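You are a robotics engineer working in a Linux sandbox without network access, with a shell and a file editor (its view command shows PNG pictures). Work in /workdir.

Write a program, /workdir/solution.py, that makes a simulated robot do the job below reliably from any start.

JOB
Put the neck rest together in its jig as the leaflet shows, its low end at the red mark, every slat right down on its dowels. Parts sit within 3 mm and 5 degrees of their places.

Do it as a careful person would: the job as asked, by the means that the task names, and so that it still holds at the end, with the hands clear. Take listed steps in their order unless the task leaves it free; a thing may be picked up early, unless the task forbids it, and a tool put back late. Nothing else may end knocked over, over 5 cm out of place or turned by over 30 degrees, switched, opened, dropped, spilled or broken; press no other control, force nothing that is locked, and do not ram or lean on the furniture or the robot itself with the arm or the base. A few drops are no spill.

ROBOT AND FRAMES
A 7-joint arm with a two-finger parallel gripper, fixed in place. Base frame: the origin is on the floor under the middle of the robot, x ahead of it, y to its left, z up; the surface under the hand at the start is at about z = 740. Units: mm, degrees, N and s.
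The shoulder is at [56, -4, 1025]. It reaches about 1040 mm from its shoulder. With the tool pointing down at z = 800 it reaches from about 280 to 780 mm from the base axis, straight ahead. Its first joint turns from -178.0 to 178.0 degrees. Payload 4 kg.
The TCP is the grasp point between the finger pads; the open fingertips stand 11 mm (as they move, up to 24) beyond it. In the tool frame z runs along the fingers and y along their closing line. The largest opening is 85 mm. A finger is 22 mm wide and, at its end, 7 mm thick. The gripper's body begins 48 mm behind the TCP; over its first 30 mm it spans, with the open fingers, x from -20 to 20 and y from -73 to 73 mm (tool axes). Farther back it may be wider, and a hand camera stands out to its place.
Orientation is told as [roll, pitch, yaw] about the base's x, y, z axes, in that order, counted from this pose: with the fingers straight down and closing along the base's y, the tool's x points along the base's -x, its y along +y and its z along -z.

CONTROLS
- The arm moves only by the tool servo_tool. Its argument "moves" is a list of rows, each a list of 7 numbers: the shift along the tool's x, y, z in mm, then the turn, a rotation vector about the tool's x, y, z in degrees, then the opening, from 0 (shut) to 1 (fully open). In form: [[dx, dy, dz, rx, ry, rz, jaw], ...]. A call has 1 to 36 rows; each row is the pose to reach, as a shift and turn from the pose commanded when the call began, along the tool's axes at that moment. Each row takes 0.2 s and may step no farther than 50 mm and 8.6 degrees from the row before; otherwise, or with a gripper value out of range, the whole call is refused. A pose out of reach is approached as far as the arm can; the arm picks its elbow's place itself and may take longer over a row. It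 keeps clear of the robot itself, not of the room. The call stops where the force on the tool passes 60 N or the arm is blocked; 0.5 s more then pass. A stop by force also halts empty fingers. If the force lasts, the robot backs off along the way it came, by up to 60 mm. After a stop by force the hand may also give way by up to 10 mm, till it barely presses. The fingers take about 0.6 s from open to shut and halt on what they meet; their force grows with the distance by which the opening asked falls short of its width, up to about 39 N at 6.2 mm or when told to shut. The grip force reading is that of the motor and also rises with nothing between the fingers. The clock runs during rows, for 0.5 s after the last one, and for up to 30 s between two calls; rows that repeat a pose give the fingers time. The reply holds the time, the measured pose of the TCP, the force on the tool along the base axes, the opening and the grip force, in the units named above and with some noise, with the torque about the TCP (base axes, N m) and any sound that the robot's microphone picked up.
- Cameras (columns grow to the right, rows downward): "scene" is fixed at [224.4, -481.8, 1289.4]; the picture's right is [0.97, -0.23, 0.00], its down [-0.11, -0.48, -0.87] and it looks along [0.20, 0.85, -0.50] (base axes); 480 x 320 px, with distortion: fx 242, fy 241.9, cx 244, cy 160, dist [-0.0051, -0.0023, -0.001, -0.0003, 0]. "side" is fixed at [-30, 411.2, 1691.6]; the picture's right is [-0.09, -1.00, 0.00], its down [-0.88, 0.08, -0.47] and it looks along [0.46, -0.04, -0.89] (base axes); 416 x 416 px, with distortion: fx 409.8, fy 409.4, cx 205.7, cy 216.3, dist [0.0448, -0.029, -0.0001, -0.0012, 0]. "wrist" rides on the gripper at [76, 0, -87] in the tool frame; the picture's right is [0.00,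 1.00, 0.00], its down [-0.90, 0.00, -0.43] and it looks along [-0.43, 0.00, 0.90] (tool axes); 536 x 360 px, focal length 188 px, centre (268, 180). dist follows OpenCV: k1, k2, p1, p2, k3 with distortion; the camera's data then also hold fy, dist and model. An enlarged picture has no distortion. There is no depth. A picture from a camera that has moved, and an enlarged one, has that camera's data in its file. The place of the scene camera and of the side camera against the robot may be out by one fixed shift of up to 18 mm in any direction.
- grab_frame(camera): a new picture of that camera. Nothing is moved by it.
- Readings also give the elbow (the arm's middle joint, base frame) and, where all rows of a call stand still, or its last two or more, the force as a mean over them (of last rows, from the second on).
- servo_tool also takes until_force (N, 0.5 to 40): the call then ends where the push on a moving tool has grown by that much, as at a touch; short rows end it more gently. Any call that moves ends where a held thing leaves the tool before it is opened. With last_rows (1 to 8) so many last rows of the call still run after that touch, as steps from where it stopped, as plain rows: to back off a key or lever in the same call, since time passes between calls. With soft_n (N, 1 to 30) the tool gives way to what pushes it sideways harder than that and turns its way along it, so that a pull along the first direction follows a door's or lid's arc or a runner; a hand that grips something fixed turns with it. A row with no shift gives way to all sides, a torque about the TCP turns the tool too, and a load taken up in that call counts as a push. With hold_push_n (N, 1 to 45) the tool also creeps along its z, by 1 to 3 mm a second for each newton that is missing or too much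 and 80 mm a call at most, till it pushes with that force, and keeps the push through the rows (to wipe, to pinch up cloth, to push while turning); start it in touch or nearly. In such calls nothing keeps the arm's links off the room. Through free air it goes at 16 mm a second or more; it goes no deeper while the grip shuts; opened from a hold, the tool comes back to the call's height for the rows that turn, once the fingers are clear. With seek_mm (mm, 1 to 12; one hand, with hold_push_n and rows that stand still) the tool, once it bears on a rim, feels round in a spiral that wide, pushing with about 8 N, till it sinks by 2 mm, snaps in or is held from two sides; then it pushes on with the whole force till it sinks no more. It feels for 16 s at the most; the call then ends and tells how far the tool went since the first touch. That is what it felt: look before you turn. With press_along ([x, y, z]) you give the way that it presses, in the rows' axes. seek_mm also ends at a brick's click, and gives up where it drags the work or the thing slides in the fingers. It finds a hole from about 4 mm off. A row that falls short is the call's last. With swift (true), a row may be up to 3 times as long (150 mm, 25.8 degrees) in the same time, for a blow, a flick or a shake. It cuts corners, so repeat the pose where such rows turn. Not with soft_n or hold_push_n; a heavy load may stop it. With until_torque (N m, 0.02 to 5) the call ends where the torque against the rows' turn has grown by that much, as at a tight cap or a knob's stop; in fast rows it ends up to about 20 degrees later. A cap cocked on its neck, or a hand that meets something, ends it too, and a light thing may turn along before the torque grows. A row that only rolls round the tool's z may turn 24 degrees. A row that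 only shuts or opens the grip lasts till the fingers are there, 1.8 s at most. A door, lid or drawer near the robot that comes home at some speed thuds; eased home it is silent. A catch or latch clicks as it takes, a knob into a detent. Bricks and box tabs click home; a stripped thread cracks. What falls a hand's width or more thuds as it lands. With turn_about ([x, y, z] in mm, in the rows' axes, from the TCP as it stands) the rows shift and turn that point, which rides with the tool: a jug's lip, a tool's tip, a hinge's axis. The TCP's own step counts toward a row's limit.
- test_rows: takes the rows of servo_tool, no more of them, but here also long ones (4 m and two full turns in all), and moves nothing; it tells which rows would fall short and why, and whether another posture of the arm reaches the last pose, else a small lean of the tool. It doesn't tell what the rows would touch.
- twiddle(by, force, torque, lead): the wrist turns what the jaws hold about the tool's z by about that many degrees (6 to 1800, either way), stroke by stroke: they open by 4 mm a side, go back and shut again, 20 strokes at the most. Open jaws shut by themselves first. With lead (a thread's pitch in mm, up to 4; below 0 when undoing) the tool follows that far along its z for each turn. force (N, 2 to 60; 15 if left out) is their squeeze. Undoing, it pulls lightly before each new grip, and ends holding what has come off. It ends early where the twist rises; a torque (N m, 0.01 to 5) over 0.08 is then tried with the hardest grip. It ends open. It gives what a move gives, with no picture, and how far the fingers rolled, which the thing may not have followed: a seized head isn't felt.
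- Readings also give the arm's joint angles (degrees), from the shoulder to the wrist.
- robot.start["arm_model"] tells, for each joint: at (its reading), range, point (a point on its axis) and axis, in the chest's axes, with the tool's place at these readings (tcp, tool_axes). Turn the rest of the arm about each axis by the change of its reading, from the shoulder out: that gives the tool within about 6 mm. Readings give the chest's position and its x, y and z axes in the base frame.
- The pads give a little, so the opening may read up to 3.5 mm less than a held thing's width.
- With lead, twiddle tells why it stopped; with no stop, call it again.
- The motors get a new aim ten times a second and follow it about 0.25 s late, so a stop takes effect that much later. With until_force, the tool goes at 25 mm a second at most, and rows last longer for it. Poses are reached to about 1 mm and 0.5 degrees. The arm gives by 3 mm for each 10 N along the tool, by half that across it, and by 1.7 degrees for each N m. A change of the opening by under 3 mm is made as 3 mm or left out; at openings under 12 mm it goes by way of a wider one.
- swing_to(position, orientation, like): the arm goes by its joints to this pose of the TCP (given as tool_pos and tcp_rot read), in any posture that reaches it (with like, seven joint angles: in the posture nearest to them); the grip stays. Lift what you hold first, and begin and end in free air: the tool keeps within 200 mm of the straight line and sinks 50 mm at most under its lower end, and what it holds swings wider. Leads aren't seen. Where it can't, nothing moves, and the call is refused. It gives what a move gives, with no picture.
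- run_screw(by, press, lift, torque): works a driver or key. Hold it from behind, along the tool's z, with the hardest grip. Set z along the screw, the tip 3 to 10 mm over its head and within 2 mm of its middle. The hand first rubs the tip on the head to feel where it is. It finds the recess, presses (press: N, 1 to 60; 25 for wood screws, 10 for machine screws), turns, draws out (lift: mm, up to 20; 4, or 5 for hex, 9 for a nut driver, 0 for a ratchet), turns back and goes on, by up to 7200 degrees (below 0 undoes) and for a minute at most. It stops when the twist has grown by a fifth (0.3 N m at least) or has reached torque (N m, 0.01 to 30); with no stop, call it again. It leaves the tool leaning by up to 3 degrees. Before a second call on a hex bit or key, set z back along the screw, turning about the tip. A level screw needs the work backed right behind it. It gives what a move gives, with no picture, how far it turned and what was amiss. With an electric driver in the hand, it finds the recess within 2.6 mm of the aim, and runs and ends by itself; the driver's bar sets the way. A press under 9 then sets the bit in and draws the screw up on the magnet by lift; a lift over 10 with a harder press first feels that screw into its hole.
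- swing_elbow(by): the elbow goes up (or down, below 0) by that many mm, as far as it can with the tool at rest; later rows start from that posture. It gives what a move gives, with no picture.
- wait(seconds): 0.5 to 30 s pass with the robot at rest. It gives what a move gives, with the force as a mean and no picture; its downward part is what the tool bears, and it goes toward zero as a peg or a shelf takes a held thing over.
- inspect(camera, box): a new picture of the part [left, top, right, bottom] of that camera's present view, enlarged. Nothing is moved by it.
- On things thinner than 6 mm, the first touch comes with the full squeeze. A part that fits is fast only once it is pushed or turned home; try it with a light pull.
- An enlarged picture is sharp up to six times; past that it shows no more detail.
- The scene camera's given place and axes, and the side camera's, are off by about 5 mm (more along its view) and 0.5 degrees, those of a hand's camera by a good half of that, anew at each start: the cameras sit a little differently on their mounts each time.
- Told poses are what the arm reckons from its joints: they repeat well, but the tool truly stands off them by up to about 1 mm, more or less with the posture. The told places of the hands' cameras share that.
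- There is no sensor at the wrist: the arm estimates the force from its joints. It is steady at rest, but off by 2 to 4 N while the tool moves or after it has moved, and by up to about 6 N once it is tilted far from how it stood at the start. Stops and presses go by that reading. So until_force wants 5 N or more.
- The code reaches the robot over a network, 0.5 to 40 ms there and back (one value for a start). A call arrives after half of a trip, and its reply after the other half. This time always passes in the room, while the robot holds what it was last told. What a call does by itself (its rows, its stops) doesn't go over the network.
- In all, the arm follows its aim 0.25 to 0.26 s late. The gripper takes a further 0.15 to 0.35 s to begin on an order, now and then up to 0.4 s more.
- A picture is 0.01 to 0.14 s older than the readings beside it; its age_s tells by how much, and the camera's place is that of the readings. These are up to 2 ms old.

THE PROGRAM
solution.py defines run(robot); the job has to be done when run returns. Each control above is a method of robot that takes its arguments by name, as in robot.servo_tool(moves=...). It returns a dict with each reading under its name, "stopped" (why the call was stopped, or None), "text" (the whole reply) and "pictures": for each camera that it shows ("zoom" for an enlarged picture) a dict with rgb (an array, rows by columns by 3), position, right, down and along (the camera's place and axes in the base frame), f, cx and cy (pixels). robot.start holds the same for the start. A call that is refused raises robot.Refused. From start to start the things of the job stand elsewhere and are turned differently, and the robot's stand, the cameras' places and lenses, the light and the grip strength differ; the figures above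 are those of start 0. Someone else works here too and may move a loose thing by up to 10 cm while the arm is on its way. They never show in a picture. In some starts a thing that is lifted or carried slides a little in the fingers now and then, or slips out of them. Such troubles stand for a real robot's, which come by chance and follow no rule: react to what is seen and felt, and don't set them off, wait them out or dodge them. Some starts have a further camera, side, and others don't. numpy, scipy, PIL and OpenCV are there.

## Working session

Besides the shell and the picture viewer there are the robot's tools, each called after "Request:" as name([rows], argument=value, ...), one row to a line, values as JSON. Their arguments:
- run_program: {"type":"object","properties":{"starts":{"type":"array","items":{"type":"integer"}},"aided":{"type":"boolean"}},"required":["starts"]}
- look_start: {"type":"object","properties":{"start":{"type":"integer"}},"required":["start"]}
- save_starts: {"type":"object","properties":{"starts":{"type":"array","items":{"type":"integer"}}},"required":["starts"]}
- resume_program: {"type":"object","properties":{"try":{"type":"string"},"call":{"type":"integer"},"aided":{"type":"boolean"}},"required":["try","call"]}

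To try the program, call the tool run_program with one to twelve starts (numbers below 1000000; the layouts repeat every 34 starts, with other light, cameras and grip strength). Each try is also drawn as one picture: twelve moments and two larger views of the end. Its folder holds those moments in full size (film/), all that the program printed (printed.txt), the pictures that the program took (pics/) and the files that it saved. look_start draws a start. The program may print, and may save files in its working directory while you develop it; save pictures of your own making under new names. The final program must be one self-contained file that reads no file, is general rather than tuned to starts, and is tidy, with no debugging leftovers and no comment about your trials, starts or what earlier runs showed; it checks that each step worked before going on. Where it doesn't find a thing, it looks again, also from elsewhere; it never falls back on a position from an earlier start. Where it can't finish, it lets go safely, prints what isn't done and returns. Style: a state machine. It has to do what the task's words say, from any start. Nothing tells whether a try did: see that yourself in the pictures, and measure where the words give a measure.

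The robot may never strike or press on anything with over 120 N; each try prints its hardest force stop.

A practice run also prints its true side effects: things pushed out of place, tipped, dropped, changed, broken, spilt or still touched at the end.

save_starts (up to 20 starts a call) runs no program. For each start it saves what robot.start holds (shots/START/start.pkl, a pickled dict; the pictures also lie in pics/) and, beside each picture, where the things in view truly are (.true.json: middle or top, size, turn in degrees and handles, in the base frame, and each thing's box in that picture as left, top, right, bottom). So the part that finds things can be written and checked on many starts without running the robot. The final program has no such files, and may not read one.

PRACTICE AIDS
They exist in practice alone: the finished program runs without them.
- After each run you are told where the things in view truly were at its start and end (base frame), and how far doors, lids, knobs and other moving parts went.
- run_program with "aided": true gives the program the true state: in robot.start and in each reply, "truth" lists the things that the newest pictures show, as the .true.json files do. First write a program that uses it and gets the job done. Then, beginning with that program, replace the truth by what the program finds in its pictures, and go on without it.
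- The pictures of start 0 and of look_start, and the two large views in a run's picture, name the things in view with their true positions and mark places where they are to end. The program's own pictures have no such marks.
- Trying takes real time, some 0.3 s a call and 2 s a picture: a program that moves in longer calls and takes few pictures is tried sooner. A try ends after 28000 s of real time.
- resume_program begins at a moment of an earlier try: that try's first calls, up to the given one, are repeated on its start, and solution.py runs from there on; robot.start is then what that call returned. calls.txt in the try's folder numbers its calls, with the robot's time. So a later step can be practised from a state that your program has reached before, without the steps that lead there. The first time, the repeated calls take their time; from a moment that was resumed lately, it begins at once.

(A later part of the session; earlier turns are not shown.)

```bash
cd /workdir && cat src/c_view.py
```

```text
# ----------------------------------------------------------------------------- pictures

class View:
    """A picture and its camera; mount corrects the told place of the hand's camera."""

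    def __init__(self, picture, mount=np.eye(4), opening=None):
        self.told = pose(picture["position"], np.column_stack([picture[k] for k in ("right", "down", "along")]))
        self.mount = mount
        self.focal = picture["f"]
        self.centre = np.array([picture["cx"], picture["cy"]]) - 0.5
        self.levels = picture["rgb"].astype(np.float32) + 20
        self.colour = np.log(self.levels)
        self.open = np.ones(self.colour.shape[:2], np.uint8)
        if opening is not None:
            for block in hand_blocks(opening):
                pixels = self.project(apply(self.tool, block))
                cv2.fillConvexPoly(self.open, cv2.convexHull(np.round(pixels).astype(np.int32)), 0)
            self.open = cv2.erode(self.open, np.ones((2 * round(self.focal / 60) + 1,) * 2, np.uint8))
        self.open[:3] = self.open[-3:] = self.open[:, :3] = self.open[:, -3:] = 0

    @property
    def camera(self):
        return self.told @ self.mount

    @property
    def eye(self):
        return self.camera[:3, 3]

    @property
    def tool(self):
        return self.told @ inverse(CAMERA_IN_TOOL)

    def project(self, points):
        local = apply(inverse(self.camera), points)
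        return local[..., :2] / np.maximum(local[..., 2:], 1.0) * self.focal + self.centre

    def sample(self, image, pixels, interpolation=cv2.INTER_LINEAR):
        """An image's values at an array of pixel places."""
        grid = np.clip(pixels, -9999, 9999).astype(np.float32).reshape(len(pixels), -1, 2)
        values = cv2.remap(image, grid, None, interpolation, borderMode=cv2.BORDER_REPLICATE)
        return values.reshape(pixels.shape[:-1] + image.shape[2:])

    def shows(self, pixels):
        return self.sample(self.open, pixels, cv2.INTER_NEAREST) > 0


class Edges:
    """The edges of a thing that a view should show, and the contrast found across each."""

    STEP = 0.5           # pixels between samples across an edge
    FAINT = 0.035        # the least contrast that counts as an edge

    def __init__(self, view, shape, place, reach, others=()):
        eye = apply(inverse(place), view.eye)
        points, tangents = shape.facing(eye)
        rays = points[:, None] + unit(eye - points)[:, None] * np.geomspace(1.5, 110, 14)[:, None]
        hidden = shape.contains(rays, -0.3).any(1)
        for other in others:
            hidden |= (other.distance(apply(place, rays)) < -0.3).any(1)
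        pixels = view.project(apply(place, points))
        keep = ~hidden & view.shows(pixels)
        self.view, self.points, self.pixels = view, points[keep], pixels[keep]
        self.count = keep.sum()
        if not self.count:
            return
        along = unit(view.project(apply(place, self.points + 0.1 * tangents[keep])) - self.pixels)
        self.across = along[:, ::-1] * (1, -1)
        self.scale = apply(inverse(view.camera) @ place, self.points)[:, 2] / view.focal    # mm per pixel
        half = int(min(reach / self.scale.min(), 60) / self.STEP) + 6
        steps = np.arange(-half, half + 1) * self.STEP
        grid = (self.pixels[:, None, None] + steps[:, None, None] * self.across[:, None, None]
                + np.array([-1.0, 0.0, 1.0])[:, None] * along[:, None, None])
        colours = view.sample(view.levels, grid, cv2.INTER_CUBIC).mean(2)
        colours /= colours[:, half - 6:half + 7].mean(1, keepdims=True)
        self.contrast = norm(colours[:, 4:] - colours[:, :-4]) * view.shows(grid[:, 2:-2, 1])
        self.steps = steps[2:-2]

    def nearest(self, reach):
        """For each edge point the offset (mm) of the likeliest edge near it, and a weight."""
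        before, middle, after = self.contrast[:, :-2], self.contrast[:, 1:-1], self.contrast[:, 2:]
        spread = np.maximum(reach, 1.2 * self.scale)[:, None]
        merit = (np.sqrt(middle) * ((middle >= before) & (middle > after) & (middle > self.FAINT))
                 * np.maximum(1 - (self.steps[1:-1] * self.scale[:, None] / (1.5 * spread)) ** 2, 0))
        rows, best = np.arange(self.count), merit.argmax(1)
        a, b, c = before[rows, best], middle[rows, best], after[rows, best]
        fine = np.clip(0.5 * (a - c) / np.minimum(a - 2 * b + c, -1e-6), -0.5, 0.5)
        return (self.steps[1:-1][best] + fine * self.STEP) * self.scale, (merit.max(1) > 0) * b / (b + 0.15)

    def motion(self, place):
        """How far (mm) the points would move across their edges if the thing had this pose."""
        return ((self.view.project(apply(place, self.points)) - self.pixels) * self.across).sum(1) * self.scale


def robust_step(slopes, gaps, weights, reach, spread, so_far):
    """One weighted least-squares step that plays down outliers and heeds a prior spread."""
    prior = 1 / np.maximum(spread, 1e-4) ** 2
    step = np.zeros(len(spread))
    for width in (1.0, 0.6, 0.4, 0.3):
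        trust = 4 * weights / (1 + ((gaps - slopes @ step) / (width * reach)) ** 2) ** 2
        step = np.linalg.solve(slopes.T @ (slopes * trust[:, None]) + np.diag(prior),
                               slopes.T @ (trust * gaps) - prior * so_far)
    return step


def fit(shape, place, views, spread, reaches=(3.0, 2.0, 1.2, 0.8), others=()):
    """Move a thing's pose till its edges lie on those in the views.

    spread tells how far the pose may be out, along and about the thing's own axes.
    """
    delta = np.zeros(6)
    for reach in reaches:
        now = place @ nudge(delta)
        edges = [e for e in (Edges(view, shape, now, 1.5 * reach, others) for view in views) if e.count]
        if not edges:
            break
        gaps, weights = np.hstack([e.nearest(reach) for e in edges])
        slopes = np.array([np.hstack([e.motion(place @ nudge(delta + 0.01 * axis)) for e in edges])
                           for axis in np.eye(6)]).T / 0.01
        delta += robust_step(slopes, gaps, weights, reach, np.array(spread, float), delta)
    return place @ nudge(delta)


def agreement(shape, place, views, others=()):
    """How well (0 to 1) the views bear out a thing's lengthwise edges, and its crosswise ones."""
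    hits, crosswise = [np.zeros(0)], [np.zeros(0, bool)]
    for edges in (Edges(view, shape, place, 3.0, others) for view in views):
        if edges.count:
            gaps, weights = edges.nearest(1.5)
            hits.append(weights * np.exp(-(gaps / np.maximum(0.9, 1.1 * edges.scale)) ** 2))
            crosswise.append(abs(edges.motion(place @ pose(X))) > 0.4)
    hits, crosswise = np.hstack(hits), np.hstack(crosswise)
    return tuple(hits[which].sum() / max(which.sum(), 18) for which in (~crosswise, crosswise))


def calibrate(views, jig, height_spread):
    """Fit the jig's pose and the camera's mounting together, allowing for the arm's error in each view."""
    mount_spread, arm_spread = (3, 3, 5, 0.25, 0.25, 0.25), (0.5, 0.5, 0.5, 0.08, 0.08, 0.08)
    spread = np.r_[50, 50, height_spread, 0, 0, 20, mount_spread, np.tile(arm_spread, len(views))]
    delta = np.zeros(len(spread))

    def arrange(values):
        for view, own in zip(views, values[12:].reshape(-1, 6)):
            view.mount = nudge(values[6:12] + own)
        return jig @ nudge(values[:6])

    for reach in (10.0, 7.0, 5.0, 3.5, 2.5, 1.8, 1.5, 1.5):
        edges = [e for e in (Edges(view, JIG, arrange(delta), 1.5 * reach) for view in views) if e.count]
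        if not edges:
            break
        gaps, weights = np.hstack([e.nearest(reach) for e in edges])
        slopes = np.array([np.hstack([e.motion(arrange(delta + 0.01 * axis)) for e in edges])
                           for axis in np.eye(len(delta))[:12]]).T / 0.01
        owners = np.repeat([views.index(e.view) for e in edges], [e.count for e in edges])
        slopes = np.hstack([slopes] + [slopes[:, 6:] * (owners == k)[:, None] for k in range(len(views))])
        delta += robust_step(slopes, gaps, weights / 4, reach, spread, delta)
    return arrange(delta), nudge(delta[6:12])


def find_jig(view, height):
    """The jig's rough pose from a red bar at the rim of a green plate, with a score; or None."""
    cell, span = 3.0, 900.0
    xs = np.arange(-span, span, cell)
    grid = np.stack([*np.meshgrid(xs, xs), np.full((len(xs),) * 2, height)], -1)
    pixels = view.project(grid)
    colour, shown = view.sample(view.colour, pixels), view.shows(pixels)
    redness = colour[..., 0] - colour[..., 1]
    count, labels = cv2.connectedComponents(((redness > 0.55) & shown).astype(np.uint8))
    plate = np.array(list(product(np.linspace(-70, 95, 12), np.linspace(-125, 125, 16), [0])))
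    rim = np.array([(x, y, 0) for x in (-120, 120) for y in np.linspace(-125, 125, 16)])
    best = None
    for label in range(1, count):
        bar = grid[labels == label]
        if not 600 < len(bar) * cell ** 2 < 2600:
            continue
        for yaw in range(0, 360, 2):
            place = pose(bar.mean(0), turn(Z * yaw)) @ pose(94 * X)
            inner, outer = (view.project(apply(place, points)) for points in (plate, rim))
            if view.shows(inner).mean() > 0.6 and view.shows(outer).mean() > 0.4:
                greens = [(view.sample(view.colour, p) @ (-1, 1, 0))[view.shows(p)] for p in (inner, outer)]
                score = greens[0].mean() - greens[1].mean() - 0.004 * apply(inverse(place), bar)[:, 0].std()
                if score > 0.1 and (best is None or score > best[1]):
                    best = place, score
    return best
```

```bash
cd /workdir && cat src/d_find.py src/e_arm.py
```

```text
# ----------------------------------------------------------------------------- finding parts

def ramp(values, low, high):
    return np.clip((values - low) / (high - low), 0, 1)


def wood_maps(view):
    """For each kind of part, how much each pixel looks like its upper face, judged against the bench."""
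    colour = cv2.GaussianBlur(view.colour, (0, 0), 0.7)
    light, red = colour.mean(2), colour[..., 0] - colour[..., 1]
    warm = (view.open > 0) & (colour[..., 0] - colour[..., 2] > 0.08)
    warm |= not warm.any()
    red, shade = red - np.median(red[warm]), light - np.median(light[warm])
    weight = (warm & (shade > -0.35)).astype(np.float32) + 1e-3
    nearby = cv2.blur(light * weight, (91, 91)) / cv2.blur(weight, (91, 91))
    brown = ramp(red, 0.02, 0.045) * ramp(red, 0.13, 0.1) * ramp(shade, -0.5, -0.15)
    return {"stretcher": brown, "cheek": brown, "dark": ramp(red, 0.07, 0.1) * ramp(shade, -0.15, -0.3),
            "pale": ramp(light - nearby, 0.0, 0.12) * ramp(red, 0.05, 0.025) * warm}


def guesses(view, likeness, shape, level, count):
    """The likeliest poses of a part that stands at this level, by the look of its upper face."""
    def face(xs, ys):
        return np.array([(x, y, shape.top(x)) for x in xs for y in ys])

    def looks(points, spots, yaws):
        pixels = view.project(spots[:, None] + points @ turn(Z * yaws[:, None]).transpose(0, 2, 1))
        return (view.sample(likeness, pixels) * view.shows(pixels)).mean(1)

    length, half = shape.half_length, shape.thickness / 2
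    xs = np.linspace(4 - length, length - 4, 12)
    axis = np.arange(-900.0, 900.0, 4.0)
    spots = np.stack([*np.meshgrid(axis, axis), np.full((len(axis),) * 2, level)], -1) + view.eye * (1, 1, 0)
    pixels = view.project(spots + Z * shape.top(0))
    spots = spots[(view.sample(likeness, pixels) > 0.6) & view.shows(pixels)]
    found = [np.zeros((0, 5))]
    for yaw in np.arange(0.0, 360 if shape is CHEEK else 180, 2.0) * (len(spots) > 0):
        yaws = np.array([yaw])
        kept = spots[looks(face(xs[1::3], [0]), spots, yaws) > 0.5] if len(spots) else spots
        if len(kept):
            score = (looks(face(xs, (3 - half, 0, half - 3)), kept, yaws)
                     - 0.5 * looks(face(xs, (-half - 4, half + 4)), kept, yaws)
                     - 0.3 * looks(face((-length - 5, length + 5), (3 - half, 0, half - 3)), kept, yaws)
                     + 0.2 * looks(face((4 - length, length - 4), (3 - half, 0, half - 3)), kept, yaws))
            found.append(np.column_stack([kept, np.full(len(kept), yaw), score])[score > 0.5])
    found, places = np.vstack(found), []
    while len(found) and len(places) < count:
        best = found[found[:, 4].argmax()]
        places.append(level_pose(*best[:4]))
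        near = apply(inverse(places[-1]), found[:, :3])
        turned = abs(wrap(found[:, 3] - best[3]) if shape is CHEEK else wrap(2 * (found[:, 3] - best[3])) / 2)
        found = found[(abs(near[:, 0]) > 60) | (abs(near[:, 1]) > half + 3) | (turned > 12)]
    return places


ON_A_LEVEL = (8, 8, 0, 0, 0, 4)      # how far a guess at a standing part's pose may be out
ANY_WAY = (10, 10, 10, 20, 5, 5)


def face_points(shape):
    return np.array([(x, 0, shape.top(x)) for x in np.linspace(-0.95, 0.95, 20) * shape.half_length])


def in_sight(view, points, others):
    """Which points a view shows, with none of these parts in front of them."""
    rays = points[:, None] + unit(view.eye - points)[:, None] * np.linspace(1.5, 150, 30)[:, None]
    seen = view.shows(view.project(points))
    for other in others:
        seen &= (other.distance(rays) > -0.3).all(1)
    return seen


def find_parts(views, kinds, level, known):
    """Parts of these kinds (as many as are listed, at most) that stand at a level, other than known ones."""
    maps, candidates = [wood_maps(view) for view in views], []
    for kind in set(kinds):
        for view, wood in zip(views, maps):
            for place in guesses(view, wood[kind], SHAPES[kind], level, 4 + kinds.count(kind)):
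                place = fit(SHAPES[kind], place, views, ON_A_LEVEL, (6.0, 4.0, 2.5, 1.8), known)
                candidates.append((np.prod(agreement(SHAPES[kind], place, views, known)), Part(kind, place)))
    found, missing = [], list(kinds)
    for _, part in sorted(candidates, key=lambda c: -c[0]):
        others, face = known + found, apply(part.pose, face_points(part.shape))
        if part.kind not in missing or any(other.distance(face - 5 * Z).min() < 2 for other in others):
            continue
        part.pose = fit(part.shape, part.pose, views, ON_A_LEVEL, (4.0, 2.5, 1.8), others)
        face = apply(part.pose, face_points(part.shape))
        wooden = [view.sample(wood[part.kind], view.project(face)) * in_sight(view, face, others)
                  for view, wood in zip(views, maps)]
        lengthwise, crosswise = agreement(part.shape, part.pose, views, others)
        if np.max(wooden, 0).mean() > 0.55 and lengthwise > 0.42 and crosswise > 0.3:
            found.append(part)
            missing.remove(part.kind)
    return found


def refit(shape, place, views, spread, slides, others=()):
    """Fit a part that may have slid along its length; returns its pose and how well the views bear it out."""
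    fits = [fit(shape, place @ pose(X * slide), views, spread, (4.0, 2.5, 1.5, 1.0), others) for slide in slides]
    return max(((f, np.prod(agreement(shape, f, views, others))) for f in fits), key=lambda c: c[1])


# ----------------------------------------------------------------------------- finding a part in any pose

class Silhouettes:
    """Scores poses of a part by how well its outline covers wood of its colour that nothing else explains."""

    def __init__(self, views, kind, known):
        self.views, self.shape, self.inner, self.outer = views, SHAPES[kind], [], []
        for view in views:
            explained = np.zeros(view.open.shape, np.float32)
            for part in known:
                cv2.fillConvexPoly(explained, cv2.convexHull(np.round(view.project(part.points)).astype(np.int32)), 1)
            likeness = cv2.GaussianBlur(wood_maps(view)[kind], (0, 0), 1.0)
            self.inner.append(np.where(view.open, likeness * (1 - 0.6 * explained), 0.3).astype(np.float32))
            self.outer.append(likeness * (1 - explained) * view.open)

    def covered(self, points):
        return np.prod([view.sample(inner, view.project(points)) for view, inner in zip(self.views, self.inner)], 0)

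    def score(self, places):
        shape, total = self.shape, 0
        xs = np.linspace(-0.96, 0.96, 8) * shape.half_length
        heights = shape.top(xs)
        along, sideways, up, origin = (places[:, None, :3, k] for k in range(4))
        middles = origin + xs[:, None] * along + heights[:, None] / 2 * up
        for view, inner, outer in zip(self.views, self.inner, self.outer):
            across = unit(np.cross(along, middles - view.eye))
            half = (abs((across * sideways).sum(-1)) * shape.thickness + abs((across * up).sum(-1)) * heights) / 2
            inside = np.hstack([middles + across * half[..., None] * share for share in (-0.6, 0.6)])
            outside = np.hstack([middles + across * (half[..., None] + 4) * side for side in (-1, 1)]
                                + [middles[:, [0, -1]] + along * np.array([[-gap], [gap]]) for gap in (12, 20)])
            total += view.sample(inner, view.project(inside)).mean(1)
            total -= 0.6 * view.sample(outer, view.project(outside)).mean(1)
        return total / len(self.views)

    def likeliest(self, near, bench, count):
        """A few different poses round a spot that score well, found by climbing from many random ones."""
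        random = np.random.default_rng(0)
        spots = random.uniform((*near[:2] - 170, bench + 5), (*near[:2] + 170, bench + 135), (30000, 3))
        odds = self.covered(spots).astype(float) + 1e-6
        spots = spots[random.choice(len(spots), 20000, p=odds / odds.sum())]
        angles = np.column_stack([random.uniform(-180, 180, (len(spots), 2)), random.normal(0, 12, len(spots))])
        places = np.tile(np.eye(4), (len(spots), 1, 1))
        places[:, :3, :3] = Rotation.from_euler("ZYX", angles[:, [0, 2, 1]], degrees=True).as_matrix()
        centre = pose(Z * self.shape.top(0) / 2)
        places[:, :3, 3] = spots
        places = places[np.argsort(-self.score(places @ inverse(centre)))[:300]]
        for size in np.geomspace(1, 0.15, 14):
            deltas = size * random.normal(0, (25, 5, 5, 35, 3, 3), (len(places), 8, 6))
            deltas *= random.random(deltas.shape) < 0.5
            deltas[:, 0] = 0
            steps = np.tile(np.eye(4), (len(places), 8, 1, 1))
            steps[..., :3, 3] = deltas[..., :3]
            steps[..., :3, :3] = turn(deltas[..., 3:].reshape(-1, 3)).reshape(-1, 8, 3, 3)
            children = places[:, None] @ steps
            scores = self.score(children.reshape(-1, 4, 4) @ inverse(centre)).reshape(-1, 8)
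            places = children[np.arange(len(places)), scores.argmax(1)]
        places, chosen = places[np.argsort(-scores.max(1))], []
        while len(places) and len(chosen) < count:
            chosen.append(places[0] @ inverse(centre))
            ends = np.stack([apply(inverse(places[0]), places[:, :3, 3] + x * places[:, :3, 0]) for x in (-100, 100)])
            places = places[(norm(ends[..., 1:]).max(0) > 10) | (abs(ends[..., 0].mean(0)) > 30)]
        return chosen


def rolled(shape, place, angle):
    """A part's pose after a roll about its long middle line."""
    centre = pose(Z * shape.top(0) / 2)
    return place @ centre @ pose(rotation=turn(X * angle)) @ inverse(centre)


def find_astray(views, kind, near, bench, known):
    """A part that may lie any way up and on anything, round a spot; or None."""
    shape, candidates = SHAPES[kind], []

    def judged(place):
        points = apply(place, shape.points)
        sunk = min([points[:, 2].min() - bench] + [other.distance(points).min() for other in known])
        return np.prod(agreement(shape, place, views, known)) * ramp(sunk, -7, -3), place

    for guess in Silhouettes(views, kind, known).likeliest(near, bench, 6):
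        for angle in range(0, 180 if shape is SLAT else 360, 30):
            candidates.append(judged(fit(shape, rolled(shape, guess, angle), views, ANY_WAY, (7.0, 4.5, 3.0), known)))
    best = sorted(candidates, key=lambda c: -c[0])[:6]
    place = max((judged(fit(shape, place @ pose(X * slide), views, ANY_WAY, (5.0, 3.0, 2.0, 1.3), known))
                 for _, place in best for slide in (0, -9, 9)), key=lambda c: c[0])[1]
    lengthwise, crosswise = agreement(shape, place, views, known)
    debug("astray", kind, place[:3, 3], bearing(place[:3, 0]), place[2, :3], lengthwise, crosswise, np.array([c[0] for c in best]))
    return Part(kind, place) if lengthwise > 0.42 and crosswise > 0.3 else None
# ----------------------------------------------------------------------------- the arm

WRIST_LENGTH = 309.5                 # from the wrist's centre to the TCP
WRIST_REACH = (285.0, 720.0)         # how near and how far the wrist's centre may be from the shoulder


class Trouble(Exception):
    """A step did not go as planned."""


class Dropped(Trouble):
    """The held part has left the fingers."""


class Arm:
    """Motions and pictures; every move is planned from the measured pose."""

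    def __init__(self, robot):
        self.robot = robot
        self.reading = robot.start
        self.jaw = robot.start["gripper_width"]
        self.mount = np.eye(4)
        joints = robot.start["arm_model"]["point"]
        self.shoulder = np.array(robot.start["chest position"]) + (*joints[0][:2], joints[1][2])

    @property
    def pose(self):
        turned = Rotation.from_euler("xyz", self.reading["tcp_rot"], degrees=True).as_matrix()
        return pose(self.reading["tool_pos"], turned @ TOOL_DOWN)

    @property
    def opening(self):
        return self.reading["gripper_width"]

    @property
    def force(self):
        return np.array(self.reading.get("mean force", self.reading["contact_force"]))

    def azimuth(self, place):
        return bearing(place[:3, 3] - self.shoulder)

    def twist(self, place):
        """How far the camera's side is turned from pointing straight away from the robot."""
        return wrap(bearing(place[:3, 0]) - self.azimuth(place))

    def reaches(self, place):
        span = norm(apply(place, -WRIST_LENGTH * Z) - self.shoulder)
        return WRIST_REACH[0] < span < WRIST_REACH[1] and abs(self.twist(place)) < 140

    def send(self, poses, **options):
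        """Run through poses, given as if the tool stood just where it was told to; True if not stopped."""
        start, jaw = self.pose, float(np.clip(self.jaw / MAX_OPENING, 0, 1))
        self.reading = self.robot.servo_tool(moves=[[*offset(start, p).tolist(), jaw] for p in poses], **options)
        if "left the tool" in (self.reading["stopped"] or ""):
            raise Dropped("it slipped out of the fingers")
        return self.reading["stopped"] is None

    def leg(self, start, end, speed, twist=None):
        """Eased rows from one pose straight to another, turning the way that the wrist can."""
        swing = wrap(self.azimuth(end) - self.azimuth(start))
        yaw = swing + self.twist(end) - (self.twist(start) if twist is None else twist)
        rest = turn_vector(start[:3, :3].T @ turn(-Z * yaw) @ end[:3, :3])
        shift = end[:3, 3] - start[:3, 3]
        count = int(np.ceil(1.3 * max(norm(shift) / speed, (abs(yaw) + norm(rest)) / 7.0, 0.5)))
        shares = np.arange(1, count + 1) / count
        return [pose(start[:3, 3] + share * shift, turn(Z * yaw * share) @ start[:3, :3] @ turn(rest * share))
                for share in 0.45 * shares + 0.55 * shares ** 2 * (3 - 2 * shares)]

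    def path(self, places, speed=40.0):
        return [row for start, end in zip(places, places[1:]) for row in self.leg(start, end, speed)]

    def follow(self, rows):
        """Run rows through free air, in as few calls as they allow."""
        while rows:
            start, count = self.pose, 1
            while count < min(len(rows), 34) and norm(turn_vector(inverse(start) @ rows[count])) < 100:
                count += 1
            batch, rows = rows[:count], rows[count:]
            finished = self.send(batch + batch[-1:] * (0 if rows else 2))
            miss = offset(batch[-1], self.pose)
            if not finished or norm(miss[:3]) > 8 or norm(miss[3:]) > 3:
                raise Trouble(f"a move fell short ({self.reading['stopped'] or 'out of reach or blocked'})")
            rows = rows and batch[-1:] + rows

    def move(self, *places, speed=40.0):
        self.follow(self.path([self.pose, *places], speed))

    def feel(self, place, force, step=3.0):
        """Go straight to a pose in short rows; True if a touch of that force ended it."""
        start = self.pose
        miss = offset(start, place)
        count = int(np.clip(np.ceil(norm(miss[:3]) / step), 1, 34))
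        rows = [start @ nudge(miss * (k + 1) / count) for k in range(count)]
        return not self.send(rows + rows[-1:], until_force=force)

    def probe(self, surface, force):
        """Press the shut fingertips on a surface (the xy plane of a pose); returns their height over it."""
        tips = lattice((-11, 11), (0,), (fingertip_depth(0),))
        height = apply(inverse(surface) @ self.pose, tips)[:, 2].min()
        self.feel(shifted(self.pose, -surface[:3, 2] * (height + 9)), force, 2.5)
        height = apply(inverse(surface) @ self.pose, tips)[:, 2].min()
        self.move(shifted(self.pose, surface[:3, 2] * 30), speed=20)
        return height

    def unwind(self):
        """Turn the camera to the far side of the hand, towards the middle of the last joint's range."""
        start = self.pose
        angles = self.reading["joint angles"]
        twist = angles[6] + wrap(self.twist(start) - angles[6])
        self.follow(self.leg(start, pose(start[:3, 3], hand_axes(self.azimuth(start), 0)), 40.0, twist))

    @property
    def contorted(self):
        angles = self.reading["joint angles"]
        return abs(angles[2]) > 70 or abs(angles[4]) > 85 or angles[5] < 15

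    def straighten(self):
        """Swing the joints back to the plain posture, elbow up; this needs free air round the hand."""
        place = self.pose
        self.reading = self.robot.swing_to(position=self.reading["tool_pos"], orientation=self.reading["tcp_rot"],
                                           like=[self.azimuth(place), 20, 0, 90, 0, 70, self.twist(place)])

    def settle(self, place):
        """Go to a pose nearby, and trim it till it is about as exact as the arm gets."""
        for _ in range(4):
            miss = offset(place, self.pose)
            if norm(miss[:3]) + 1.5 * norm(miss[3:]) < 1.2:
                return
            self.move(place)

    def set_jaw(self, opening):
        self.jaw = opening
        self.send([self.pose] * 4)

    def look(self, points=None, margin=15.0):
        """A picture from the hand, enlarged as far as it still holds those of the points above the fingers."""
        if points is not None:
            whole = self.robot.start["pictures"]["wrist"]
            size = np.array(whole["rgb"].shape[1::-1])
            local = apply(inverse(self.pose @ CAMERA_IN_TOOL), points)
            depth = np.maximum(local[:, 2:], 20)
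            low = np.clip(((local[:, :2] - margin) / depth * whole["f"]).min(0) + size / 2, 0, size)
            high = np.clip(((local[:, :2] + margin) / depth * whole["f"]).max(0) + size / 2, 0, size * (1, 0.6))
            half = size / 2 * max(((high - low) / size).max(), 1 / 6)
            if half[0] < 0.45 * size[0]:
                middle = np.clip((low + high) / 2, half, size - half)
                box = [int(v) for v in (*(middle - half), *(middle + half))]
                return View(self.robot.inspect(camera="wrist", box=box)["pictures"]["zoom"], self.mount, self.opening)
        return View(self.robot.grab_frame(camera="wrist")["pictures"]["wrist"], self.mount, self.opening)

    def viewpoint(self, target, yaw, lean, distance):
        """A pose in reach, near the one asked for, that shows a target well above the fingers."""
        sight = turn(-Y * 8) @ Z
        for pull, more in sorted(product(range(0, 50, 8), range(-25, 26, 5)), key=lambda c: 1.5 * c[0] + abs(c[1])):
            outward = turn(Z * bearing(target - self.shoulder)) @ Y
            axes = turn(-outward * pull) @ hand_axes(yaw, lean + more)
            place = pose(target - axes @ (sight * distance + CAMERA_IN_TOOL[:3, 3]), axes)
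            if self.reaches(place):
                return place
        raise Trouble("no viewpoint is in reach")
```

```bash
cd /workdir && cat src/f_job.py; cat dev/debug.py dev/footer.py
```

```text
# ----------------------------------------------------------------------------- the job

STEPS = ([("stretcher", level_pose(x, 0, 0, 90)) for x in (SLOT_X, -SLOT_X)]
         + [("cheek", level_pose(0, y, 0, 0)) for y in (-NOTCH_Y, NOTCH_Y)]
         + [(colour, dowel @ level_pose(0, 0, 0, 90)) for colour, dowel in zip(SLAT_COLOURS, DOWELS)])
SEARCH = [[(40, 430), (40, 270)], [(40, -270), (40, -430)], [(140, 500), (140, 350)], [(140, -350), (140, -500)],
          [(-40, 560), (-40, 200)], [(-40, -200), (-40, -560)]]      # pairs of spots to look at, in the jig's frame
GRIP_DEPTHS = {STRETCHER: (20.0, 16.0), CHEEK: (34.0, 28.0, 22.0), SLAT: (13.0,)}
HALF_TURN = level_pose(0, 0, 0, 180)
LEAN = 18.0
IN_HAND = (6, 0.3, 3, 0.3, 4, 0.4)


@dataclass
class Grasp:
    hand: np.ndarray      # the tool's pose in the part's frame
    opening: float
    cost: float
    direct: bool          # whether the part can go straight into the jig, held like this


def body_points(shape):
    xs = np.linspace(-shape.half_length, shape.half_length, 29)
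    return np.array([(x, side * shape.thickness / 2, z) for x in xs for side in (-1, 1) for z in (0, shape.top(x))])


class Assembly:
    """The state machine: each state is a method that returns the next one."""

    def __init__(self, robot):
        self.arm = Arm(robot)
        self.jig = None
        self.loose, self.placed = [], []
        self.part = self.grasp = self.grip = None
        self.troubles = 0

    # -- what is known

    @property
    def bench(self):
        return self.jig[2, 3] - PLATE[2]

    @property
    def facing(self):
        return bearing(self.jig[:3, 0])

    @property
    def others(self):
        return [part for part in self.loose + self.placed if part is not self.part]

    @property
    def held(self):
        return self.arm.pose @ self.grip

    def clearance(self, points):
        """The least distance from these points to the jig and to the parts that aren't being handled."""
        beyond = abs(apply(inverse(self.jig), points)) - (PLATE[0], PLATE[1], 0)
        beyond[..., 2] = points[..., 2] - self.jig[2, 3] - 10 * (beyond[..., :2].max(-1) < 0)
        gaps = [beyond.max(-1).min()]
        return min(gaps + [other.distance(points).min() for other in self.others])

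    def seat(self):
        """Where the next part belongs, going by the parts that carry it."""
        kind, place = STEPS[len(self.placed)]
        if SHAPES[kind] is SLAT:
            right, left = (cheek.pose @ DOWELS[len(self.placed) - 4] for cheek in self.placed[2:4])
            along = unit(left[:3, 3] - right[:3, 3])
            across = unit(np.cross(left[:3, 2] + right[:3, 2], along))
            return pose((left[:3, 3] + right[:3, 3]) / 2, np.column_stack([along, across, np.cross(along, across)]))
        if kind == "cheek":
            far, near = (max((apply(s.pose, X * x) for x in (-NOTCH_Y, NOTCH_Y)),
                             key=lambda p: place[1, 3] * apply(inverse(self.jig), p)[1]) for s in self.placed[:2])
            return level_pose(*((far + near) / 2)[:2], self.jig[2, 3], bearing(far - near))
        return self.jig @ place

    def facing_seat(self, grip):
        """The seat, turned end for end if the part allows it and that suits the arm better."""
        seat = self.seat()
        options = [seat] if self.part.shape is CHEEK else [seat, seat @ HALF_TURN]
        return min(options, key=lambda s: abs(self.arm.twist(s @ inverse(grip))) + 999 * (not self.arm.reaches(s @ inverse(grip))))

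    def plan_grasp(self, part):
        """The best way to take a part that the arm's reach and the neighbours allow; or None."""
        self.part, shape, best = part, part.shape, None
        for yaw, lean, shift, depth in product((0, 180), (LEAN, 10, 25, 32, 40, 48), (0, -12, 12, -35, 35, -60, 60, -85, 85),
                                               GRIP_DEPTHS[shape]):
            cost = (abs(lean - LEAN) / 5 + abs(shift) / 8 + (GRIP_DEPTHS[shape][0] - depth) / 6)
            direct = lean < 35 and abs(shift) < 20 and (yaw == 0 or shape is not CHEEK)
            cost += 15 * (not direct) + norm(part.pose[:3, 3] - self.jig[:3, 3]) / 100
            if best and cost > best.cost:
                continue
            x, axes = shape.grip_x + shift, hand_axes(yaw, lean)
            tip = shape.top(x) - depth + (0 if shape is CHEEK else 11 * np.sin(np.radians(lean)))
            hand = pose((x, 0, max(tip, 8 if shape is CHEEK else 0)) - axes[:, 2] * fingertip_depth(shape.thickness), axes)
            tool = part.pose @ hand
            if not (self.arm.reaches(tool) and self.arm.reaches(shifted(tool, 50 * Z))):
                continue
            for margin in (5.0, 4.0, 3.0, 2.0):
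                opening = shape.thickness + 2 * margin
                points = apply(tool, hand_points(opening))
                room = min(self.clearance(points + rise * Z) for rise in (0, 20))
                if room > margin - 0.5:
                    break
            cost += 5 - margin + 4 * max(1.5 - room, 0) + abs(self.arm.twist(tool)) / 60
            if room > -3 and (best is None or cost < best.cost):
                best = Grasp(hand, opening, cost, direct)
        return best

    # -- motions

    def travel(self, goal):
        """Go to a pose by the lowest way that is clear: up, along the row of parts, and down."""
        start, points = self.arm.pose, hand_points(self.arm.opening)
        if self.grip is not None:
            points = np.vstack([points, apply(self.grip, body_points(self.part.shape))])
        for lift in range(0, 260, 10):
            height = max(min(start[2, 3], goal[2, 3]) + lift, 0)
            stops = [shifted(p, Z * max(height - p[2, 3], 0)) for p in (start, goal)]
            ahead = apply(inverse(self.jig), start[:3, 3])[0]
            if self.grip is not None and ahead > 30 and norm(goal[:2, 3] - start[:2, 3]) > 100:
                stops.insert(1, shifted(stops[0], -self.jig[:3, 0] * ahead))
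            swept = np.array([apply(row, points) for row in [stops[0]] + self.arm.path(stops, 25.0)])
            if self.clearance(swept) > 12 and swept[..., 2].min() > self.bench + 15:
                break
        stops = [start, *stops, goal]
        self.arm.follow(self.arm.path([b for a, b in zip([None] + stops, stops) if a is None or abs(a - b).max() > 0.02],
                                      40.0 if self.grip is None else 20.0 if self.part.shape is CHEEK else 30.0))

    def view_from(self, target, yaw, lean, distance, points):
        self.travel(self.arm.viewpoint(target, yaw, lean, distance))
        return self.arm.look(points)

    # -- states

    def locate_jig(self):
        arm = self.arm
        arm.unwind()
        level = 752.0
        found = [find_jig(View(picture, opening=MAX_OPENING if name == "wrist" else None), level)
                 for name, picture in arm.robot.start["pictures"].items()]
        jig = max(filter(None, found), key=lambda f: f[1])[0]
        arm.move(arm.viewpoint(jig[:3, 3], bearing(jig[:3, 0]), 15, 330))
        views = [arm.look()]
        jig = fit(JIG, find_jig(views[0], level)[0], views, (20, 20, 0, 0, 0, 8), (20, 14, 10, 6, 4))
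        for yaw, lean, distance in ((0, 35, 270), (-85, 20, 300), (-70, -5, 290), (0, -10, 290), (70, -5, 290),
                                    (85, 20, 300), (0, 10, 230)):
            arm.move(arm.viewpoint(jig[:3, 3], bearing(jig[:3, 0]) + yaw, lean, distance))
            views.append(arm.look(apply(jig, JIG_CORNERS)))
        jig, arm.mount = calibrate(views, jig, 50)
        debug("jig0", jig[:3, 3], bearing(jig[:3, 0]), offset(np.eye(4), arm.mount), agreement(JIG, jig, views))
        arm.jaw = 0
        arm.move(jig @ pose(45 * Z, hand_axes(0, LEAN)))
        self.jig, arm.mount = calibrate(views, shifted(jig, Z * arm.probe(jig, 8)), 0.1)
        arm.jaw = 40
        debug("jig", self.jig[:3, 3], self.facing, offset(np.eye(4), arm.mount), agreement(JIG, self.jig, views))
        return self.survey

    def survey(self):
        self.part, self.loose = None, []
        wanted = [kind for kind, _ in STEPS[len(self.placed):]]
        for spots in SEARCH:
            views = [self.view_from(apply(self.jig, (x, y, 0)), self.facing, 15, 500,
                                    apply(self.jig, lattice((x - 220, x + 230), (y - 240, y + 240), (0, 60))))
                     for x, y in spots]
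            for part in find_parts(views, wanted, self.bench, self.others):
                self.loose.append(part)
                wanted.remove(part.kind)
            if not wanted:
                break
        debug("survey", [(p.kind, apply(inverse(self.jig), p.pose[:3, 3]).round().tolist()) for p in self.loose], wanted)
        return self.choose

    def choose(self):
        if len(self.placed) == len(STEPS):
            return None
        kind = STEPS[len(self.placed)][0]
        plans = [(part, self.plan_grasp(part)) for part in self.loose if part.kind == kind]
        plans = [plan for plan in plans if plan[1]]
        if not plans:
            self.troubles = 99
            raise Trouble(f"no {kind} part can be taken")
        self.part, self.grasp = min(plans, key=lambda plan: plan[1].cost)
        debug("== step", len(self.placed), kind, self.part.pose[:3, 3], self.grasp.hand[:3, 3], self.grasp.opening, self.grasp.cost, self.grasp.direct)
        if not self.grasp.direct:
            self.troubles = 99
            raise Trouble("not direct")
        return self.approach

    def approach(self):
        arm, part, grasp = self.arm, self.part, self.grasp
        arm.jaw = grasp.opening
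        tool = part.pose @ grasp.hand
        above = shifted(tool, 130 * Z)
        while not arm.reaches(above):
            above = shifted(above, -10 * unit((above[:3, 3] - arm.shoulder) * (1, 1, 0)))
        self.part = None
        self.travel(above)
        self.part = part
        for rise, slides in ((GRIP_DEPTHS[part.shape][0] + (25 if part.shape is CHEEK else 10), (0, -8, 8, -16, 16)), (None, (0,))):
            view = arm.look(part.corners)
            old = part.pose
            part.pose, quality = refit(part.shape, part.pose, [view], ON_A_LEVEL, slides, self.others)
            debug("approach", offset(old, part.pose), quality)
            if quality < 0.15:
                raise Trouble("the part is no longer where it was seen")
            if rise:
                arm.move(shifted(part.pose @ grasp.hand, rise * Z))
        return self.take

    def take(self):
        arm, part = self.arm, self.part
        tool = part.pose @ self.grasp.hand
        arm.settle(shifted(tool, Z * (arm.pose[2, 3] - tool[2, 3])))
        if arm.feel(tool, 9, 4.0):
            debug("touch", offset(tool, arm.pose), arm.reading["text"])
            raise Trouble("a finger came down on something")
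        debug("down", offset(tool, arm.pose), arm.opening)
        arm.set_jaw(0)
        debug("shut", arm.opening, arm.reading["grasp_force"], arm.force, offset(tool, arm.pose))
        if abs(arm.opening + 1.5 - part.shape.thickness) > 3.5:
            raise Trouble("the fingers did not shut on the part")
        view = arm.look(part.corners)
        old = part.pose
        part.pose, quality = refit(part.shape, part.pose, [view], (3, 3, 0, 0, 0, 2), (0,), self.others)
        self.grip = inverse(view.tool) @ part.pose
        self.loose.remove(part)
        self.reference = fit(part.shape, part.pose, [view], IN_HAND, (1.5, 1.0, 0.8))
        debug("taken", offset(old, part.pose), quality, "vs plan", offset(inverse(self.grasp.hand), self.grip), "free", offset(part.pose, self.reference))
        debug_held(self)
        self.reference = inverse(self.reference) @ part.pose
        return self.carry

    def check_grip(self):
        view = self.arm.look(apply(self.held, self.part.shape.corners))
        place, quality = refit(self.part.shape, view.tool @ self.grip @ inverse(self.reference), [view], IN_HAND, (0, -8, 8))
        grip = inverse(view.tool) @ place @ self.reference
        face = body_points(self.part.shape)
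        before, after = (view.project(apply(view.tool @ g, face)) for g in (self.grip, grip))
        moved = norm(after - before)[view.shows(before)].max() * 110 / view.focal
        debug("in hand", offset(self.grip, grip), quality, self.arm.opening, "moved", moved)
        debug_held(self)
        if moved > 3.0:
            self.grip = grip
        return view

    def carry(self):
        seat = self.facing_seat(self.grip)
        self.target = seat
        rise = {STRETCHER: 26, CHEEK: 42, SLAT: 32}[self.part.shape]
        self.travel(seat @ pose(Z * rise) @ inverse(self.grip))
        self.check_grip()
        return self.insert

    def insert(self):
        arm, shape, seat = self.arm, self.part.shape, self.target
        entry, stop = {STRETCHER: (13, -2), CHEEK: (31, -2), SLAT: (18, 7.5)}[shape]
        arm.settle(seat @ pose(Z * entry) @ inverse(self.grip))
        debug("entry", offset(seat, self.held))
        touched = arm.feel(seat @ pose(Z * stop) @ inverse(self.grip), 10, 2.5)
        debug("insert", touched, offset(seat, self.held), arm.force, arm.reading["joint angles"])
        self.check_grip()
        if offset(seat, self.held)[2] > max(stop, 0) + 2.0:
            touched = arm.feel(seat @ pose(Z * stop) @ inverse(self.grip), 22, 2.5)
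            debug("insert2", touched, offset(seat, self.held), arm.force)
        if offset(seat, self.held)[2] > max(stop, 0) + 4.0:
            self.troubles = 99
            raise Trouble("it does not go in")
        return self.release

    def release(self):
        arm, part, seat = self.arm, self.part, self.target
        arm.set_jaw(part.shape.thickness + (3 if part.shape is SLAT else 8))
        self.grip = None
        debug("released", arm.opening, arm.force)
        arm.move(shifted(arm.pose, seat[:3, 2] * {SLAT: 22, STRETCHER: 36, CHEEK: 60}[part.shape]), speed=15)
        part.pose = seat
        if part.shape is not CHEEK:
            arm.set_jaw(0)
            height = arm.probe(seat @ pose(Z * part.shape.height), 15)
            debug("pressed", height)
            if abs(height) > 2.5:
                self.troubles = 99
                raise Trouble("it is not right down")
        return self.verify

    def verify(self):
        arm, part = self.arm, self.part
        arm.jaw = 40
        self.placed.append(part)
        self.part = None
        view = self.view_from(apply(part.pose, Z * part.shape.top(0)), bearing(arm.pose[:3, 0]), 15, 300, part.corners)
        self.part = part
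        free = fit(part.shape, part.pose, [view], (3, 3, 3, 1, 2, 2), (4, 2.5, 1.5, 1.0), self.others)
        place, quality = refit(part.shape, part.pose, [view], (3, 3, 0, 0, 0, 2), (0,), self.others)
        debug("verify", offset(part.pose, place), quality, "free", offset(part.pose, free))
        part.pose = place
        if arm.contorted:
            debug("contorted", arm.reading["joint angles"])
            arm.move(pose(self.jig[:3, 3] + 340 * Z, hand_axes(bearing(arm.pose[:3, 0]), 0)))
            arm.straighten()
            debug("straightened", arm.reading["joint angles"], arm.reading["stopped"])
        return self.choose

    def recover(self):
        arm = self.arm
        spot = (self.part.pose if self.grip is None else self.held)[:3, 3] * (1, 1, 0) + Z * (self.bench + 20)
        debug("spot", spot)
        self.grip = None
        arm.jaw = max(arm.opening + 8, 30)
        arm.move(shifted(arm.pose, 60 * Z))
        self.part = None
        for yaw, lean in ((0, 15), (-50, 25), (50, 25)):
            self.view_from(spot, self.facing + yaw, lean, 400, spot + lattice((-170, 170), (-170, 170), (0, 60)))
        return self.survey

    def run(self):
        state = self.locate_jig
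        while state:
            try:
                state = state()
            except Trouble as trouble:
                debug("TROUBLE", state.__name__, trouble, self.arm.reading["text"].replace("\n", " | "))
                print("Trouble:", len(self.placed), state.__name__, trouble)
                if self.grip is not None:
                    debug_held(self)
                self.arm.look()
                self.troubles += 1
                if self.troubles > 5 or (self.grip is not None and not isinstance(trouble, Dropped)):
                    self.arm.robot.grab_frame(camera="scene")
                    return
                state = self.recover


def run(robot):
    Assembly(robot).run()

def debug(*a):
    np.set_printoptions(precision=2, suppress=True, linewidth=200, legacy='1.25')
    print(f'[{len(_REC[0].log) if _REC else 0}]', *[round(float(x), 2) if isinstance(x, (float, np.floating)) else np.array(x) if isinstance(x, tuple) else x for x in a], file=_LOG, flush=True)
_REC = []
import sys as _sys
_LOG = open('debug.txt', 'w') if __name__ != 'core' else _sys.stdout


def debug_held(job):
    held = job.held
    debug("HELD", job.part.kind, apply(held, Z * job.part.shape.height / 2), bearing(held[:3, 0]), np.degrees(np.arccos(held[2, 2])))
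    for n, kw, r in _REC[0].log[::-1][:1]:
        for t in r.get("truth", {}).get("things", []) if isinstance(r.get("truth"), dict) else r.get("truth", []):
            d = np.array(t.get("centre", (0, 0, 0))) - apply(held, Z * job.part.shape.height / 2)
            if norm(d) < 28:
                debug("   truth", t["name"], "in part", d @ held[:3, :3], "in tool", d @ job.arm.pose[:3, :3], t["yaw"], t["tilt"])


# ---- development recorder (not part of the program)
import pickle as _pickle, time as _time, traceback as _tb
class _Rec:
    def __init__(s, robot):
        s._r = robot; s.start = robot.start; s.Refused = robot.Refused; s.log = [('start', {}, robot.start)]
    def __getattr__(s, name):
        f = getattr(s._r, name)
        def call(**kw):
            r = f(**kw); s.log.append((name, kw, r)); return r
        return call
_run = run
def run(robot):
    rec = _Rec(robot); _REC.append(rec)
    try:
        _run(rec)
    finally:
        import cv2 as _cv
        out = []
        for n, kw, r in rec.log:
            r = dict(r); r['pictures'] = {k: {**p, 'rgb': _cv.imencode('.png', p['rgb'])[1]} for k, p in r.get('pictures', {}).items()}
            out.append((n, kw, r))
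        _pickle.dump(out, open('rec.pkl', 'wb'))
```

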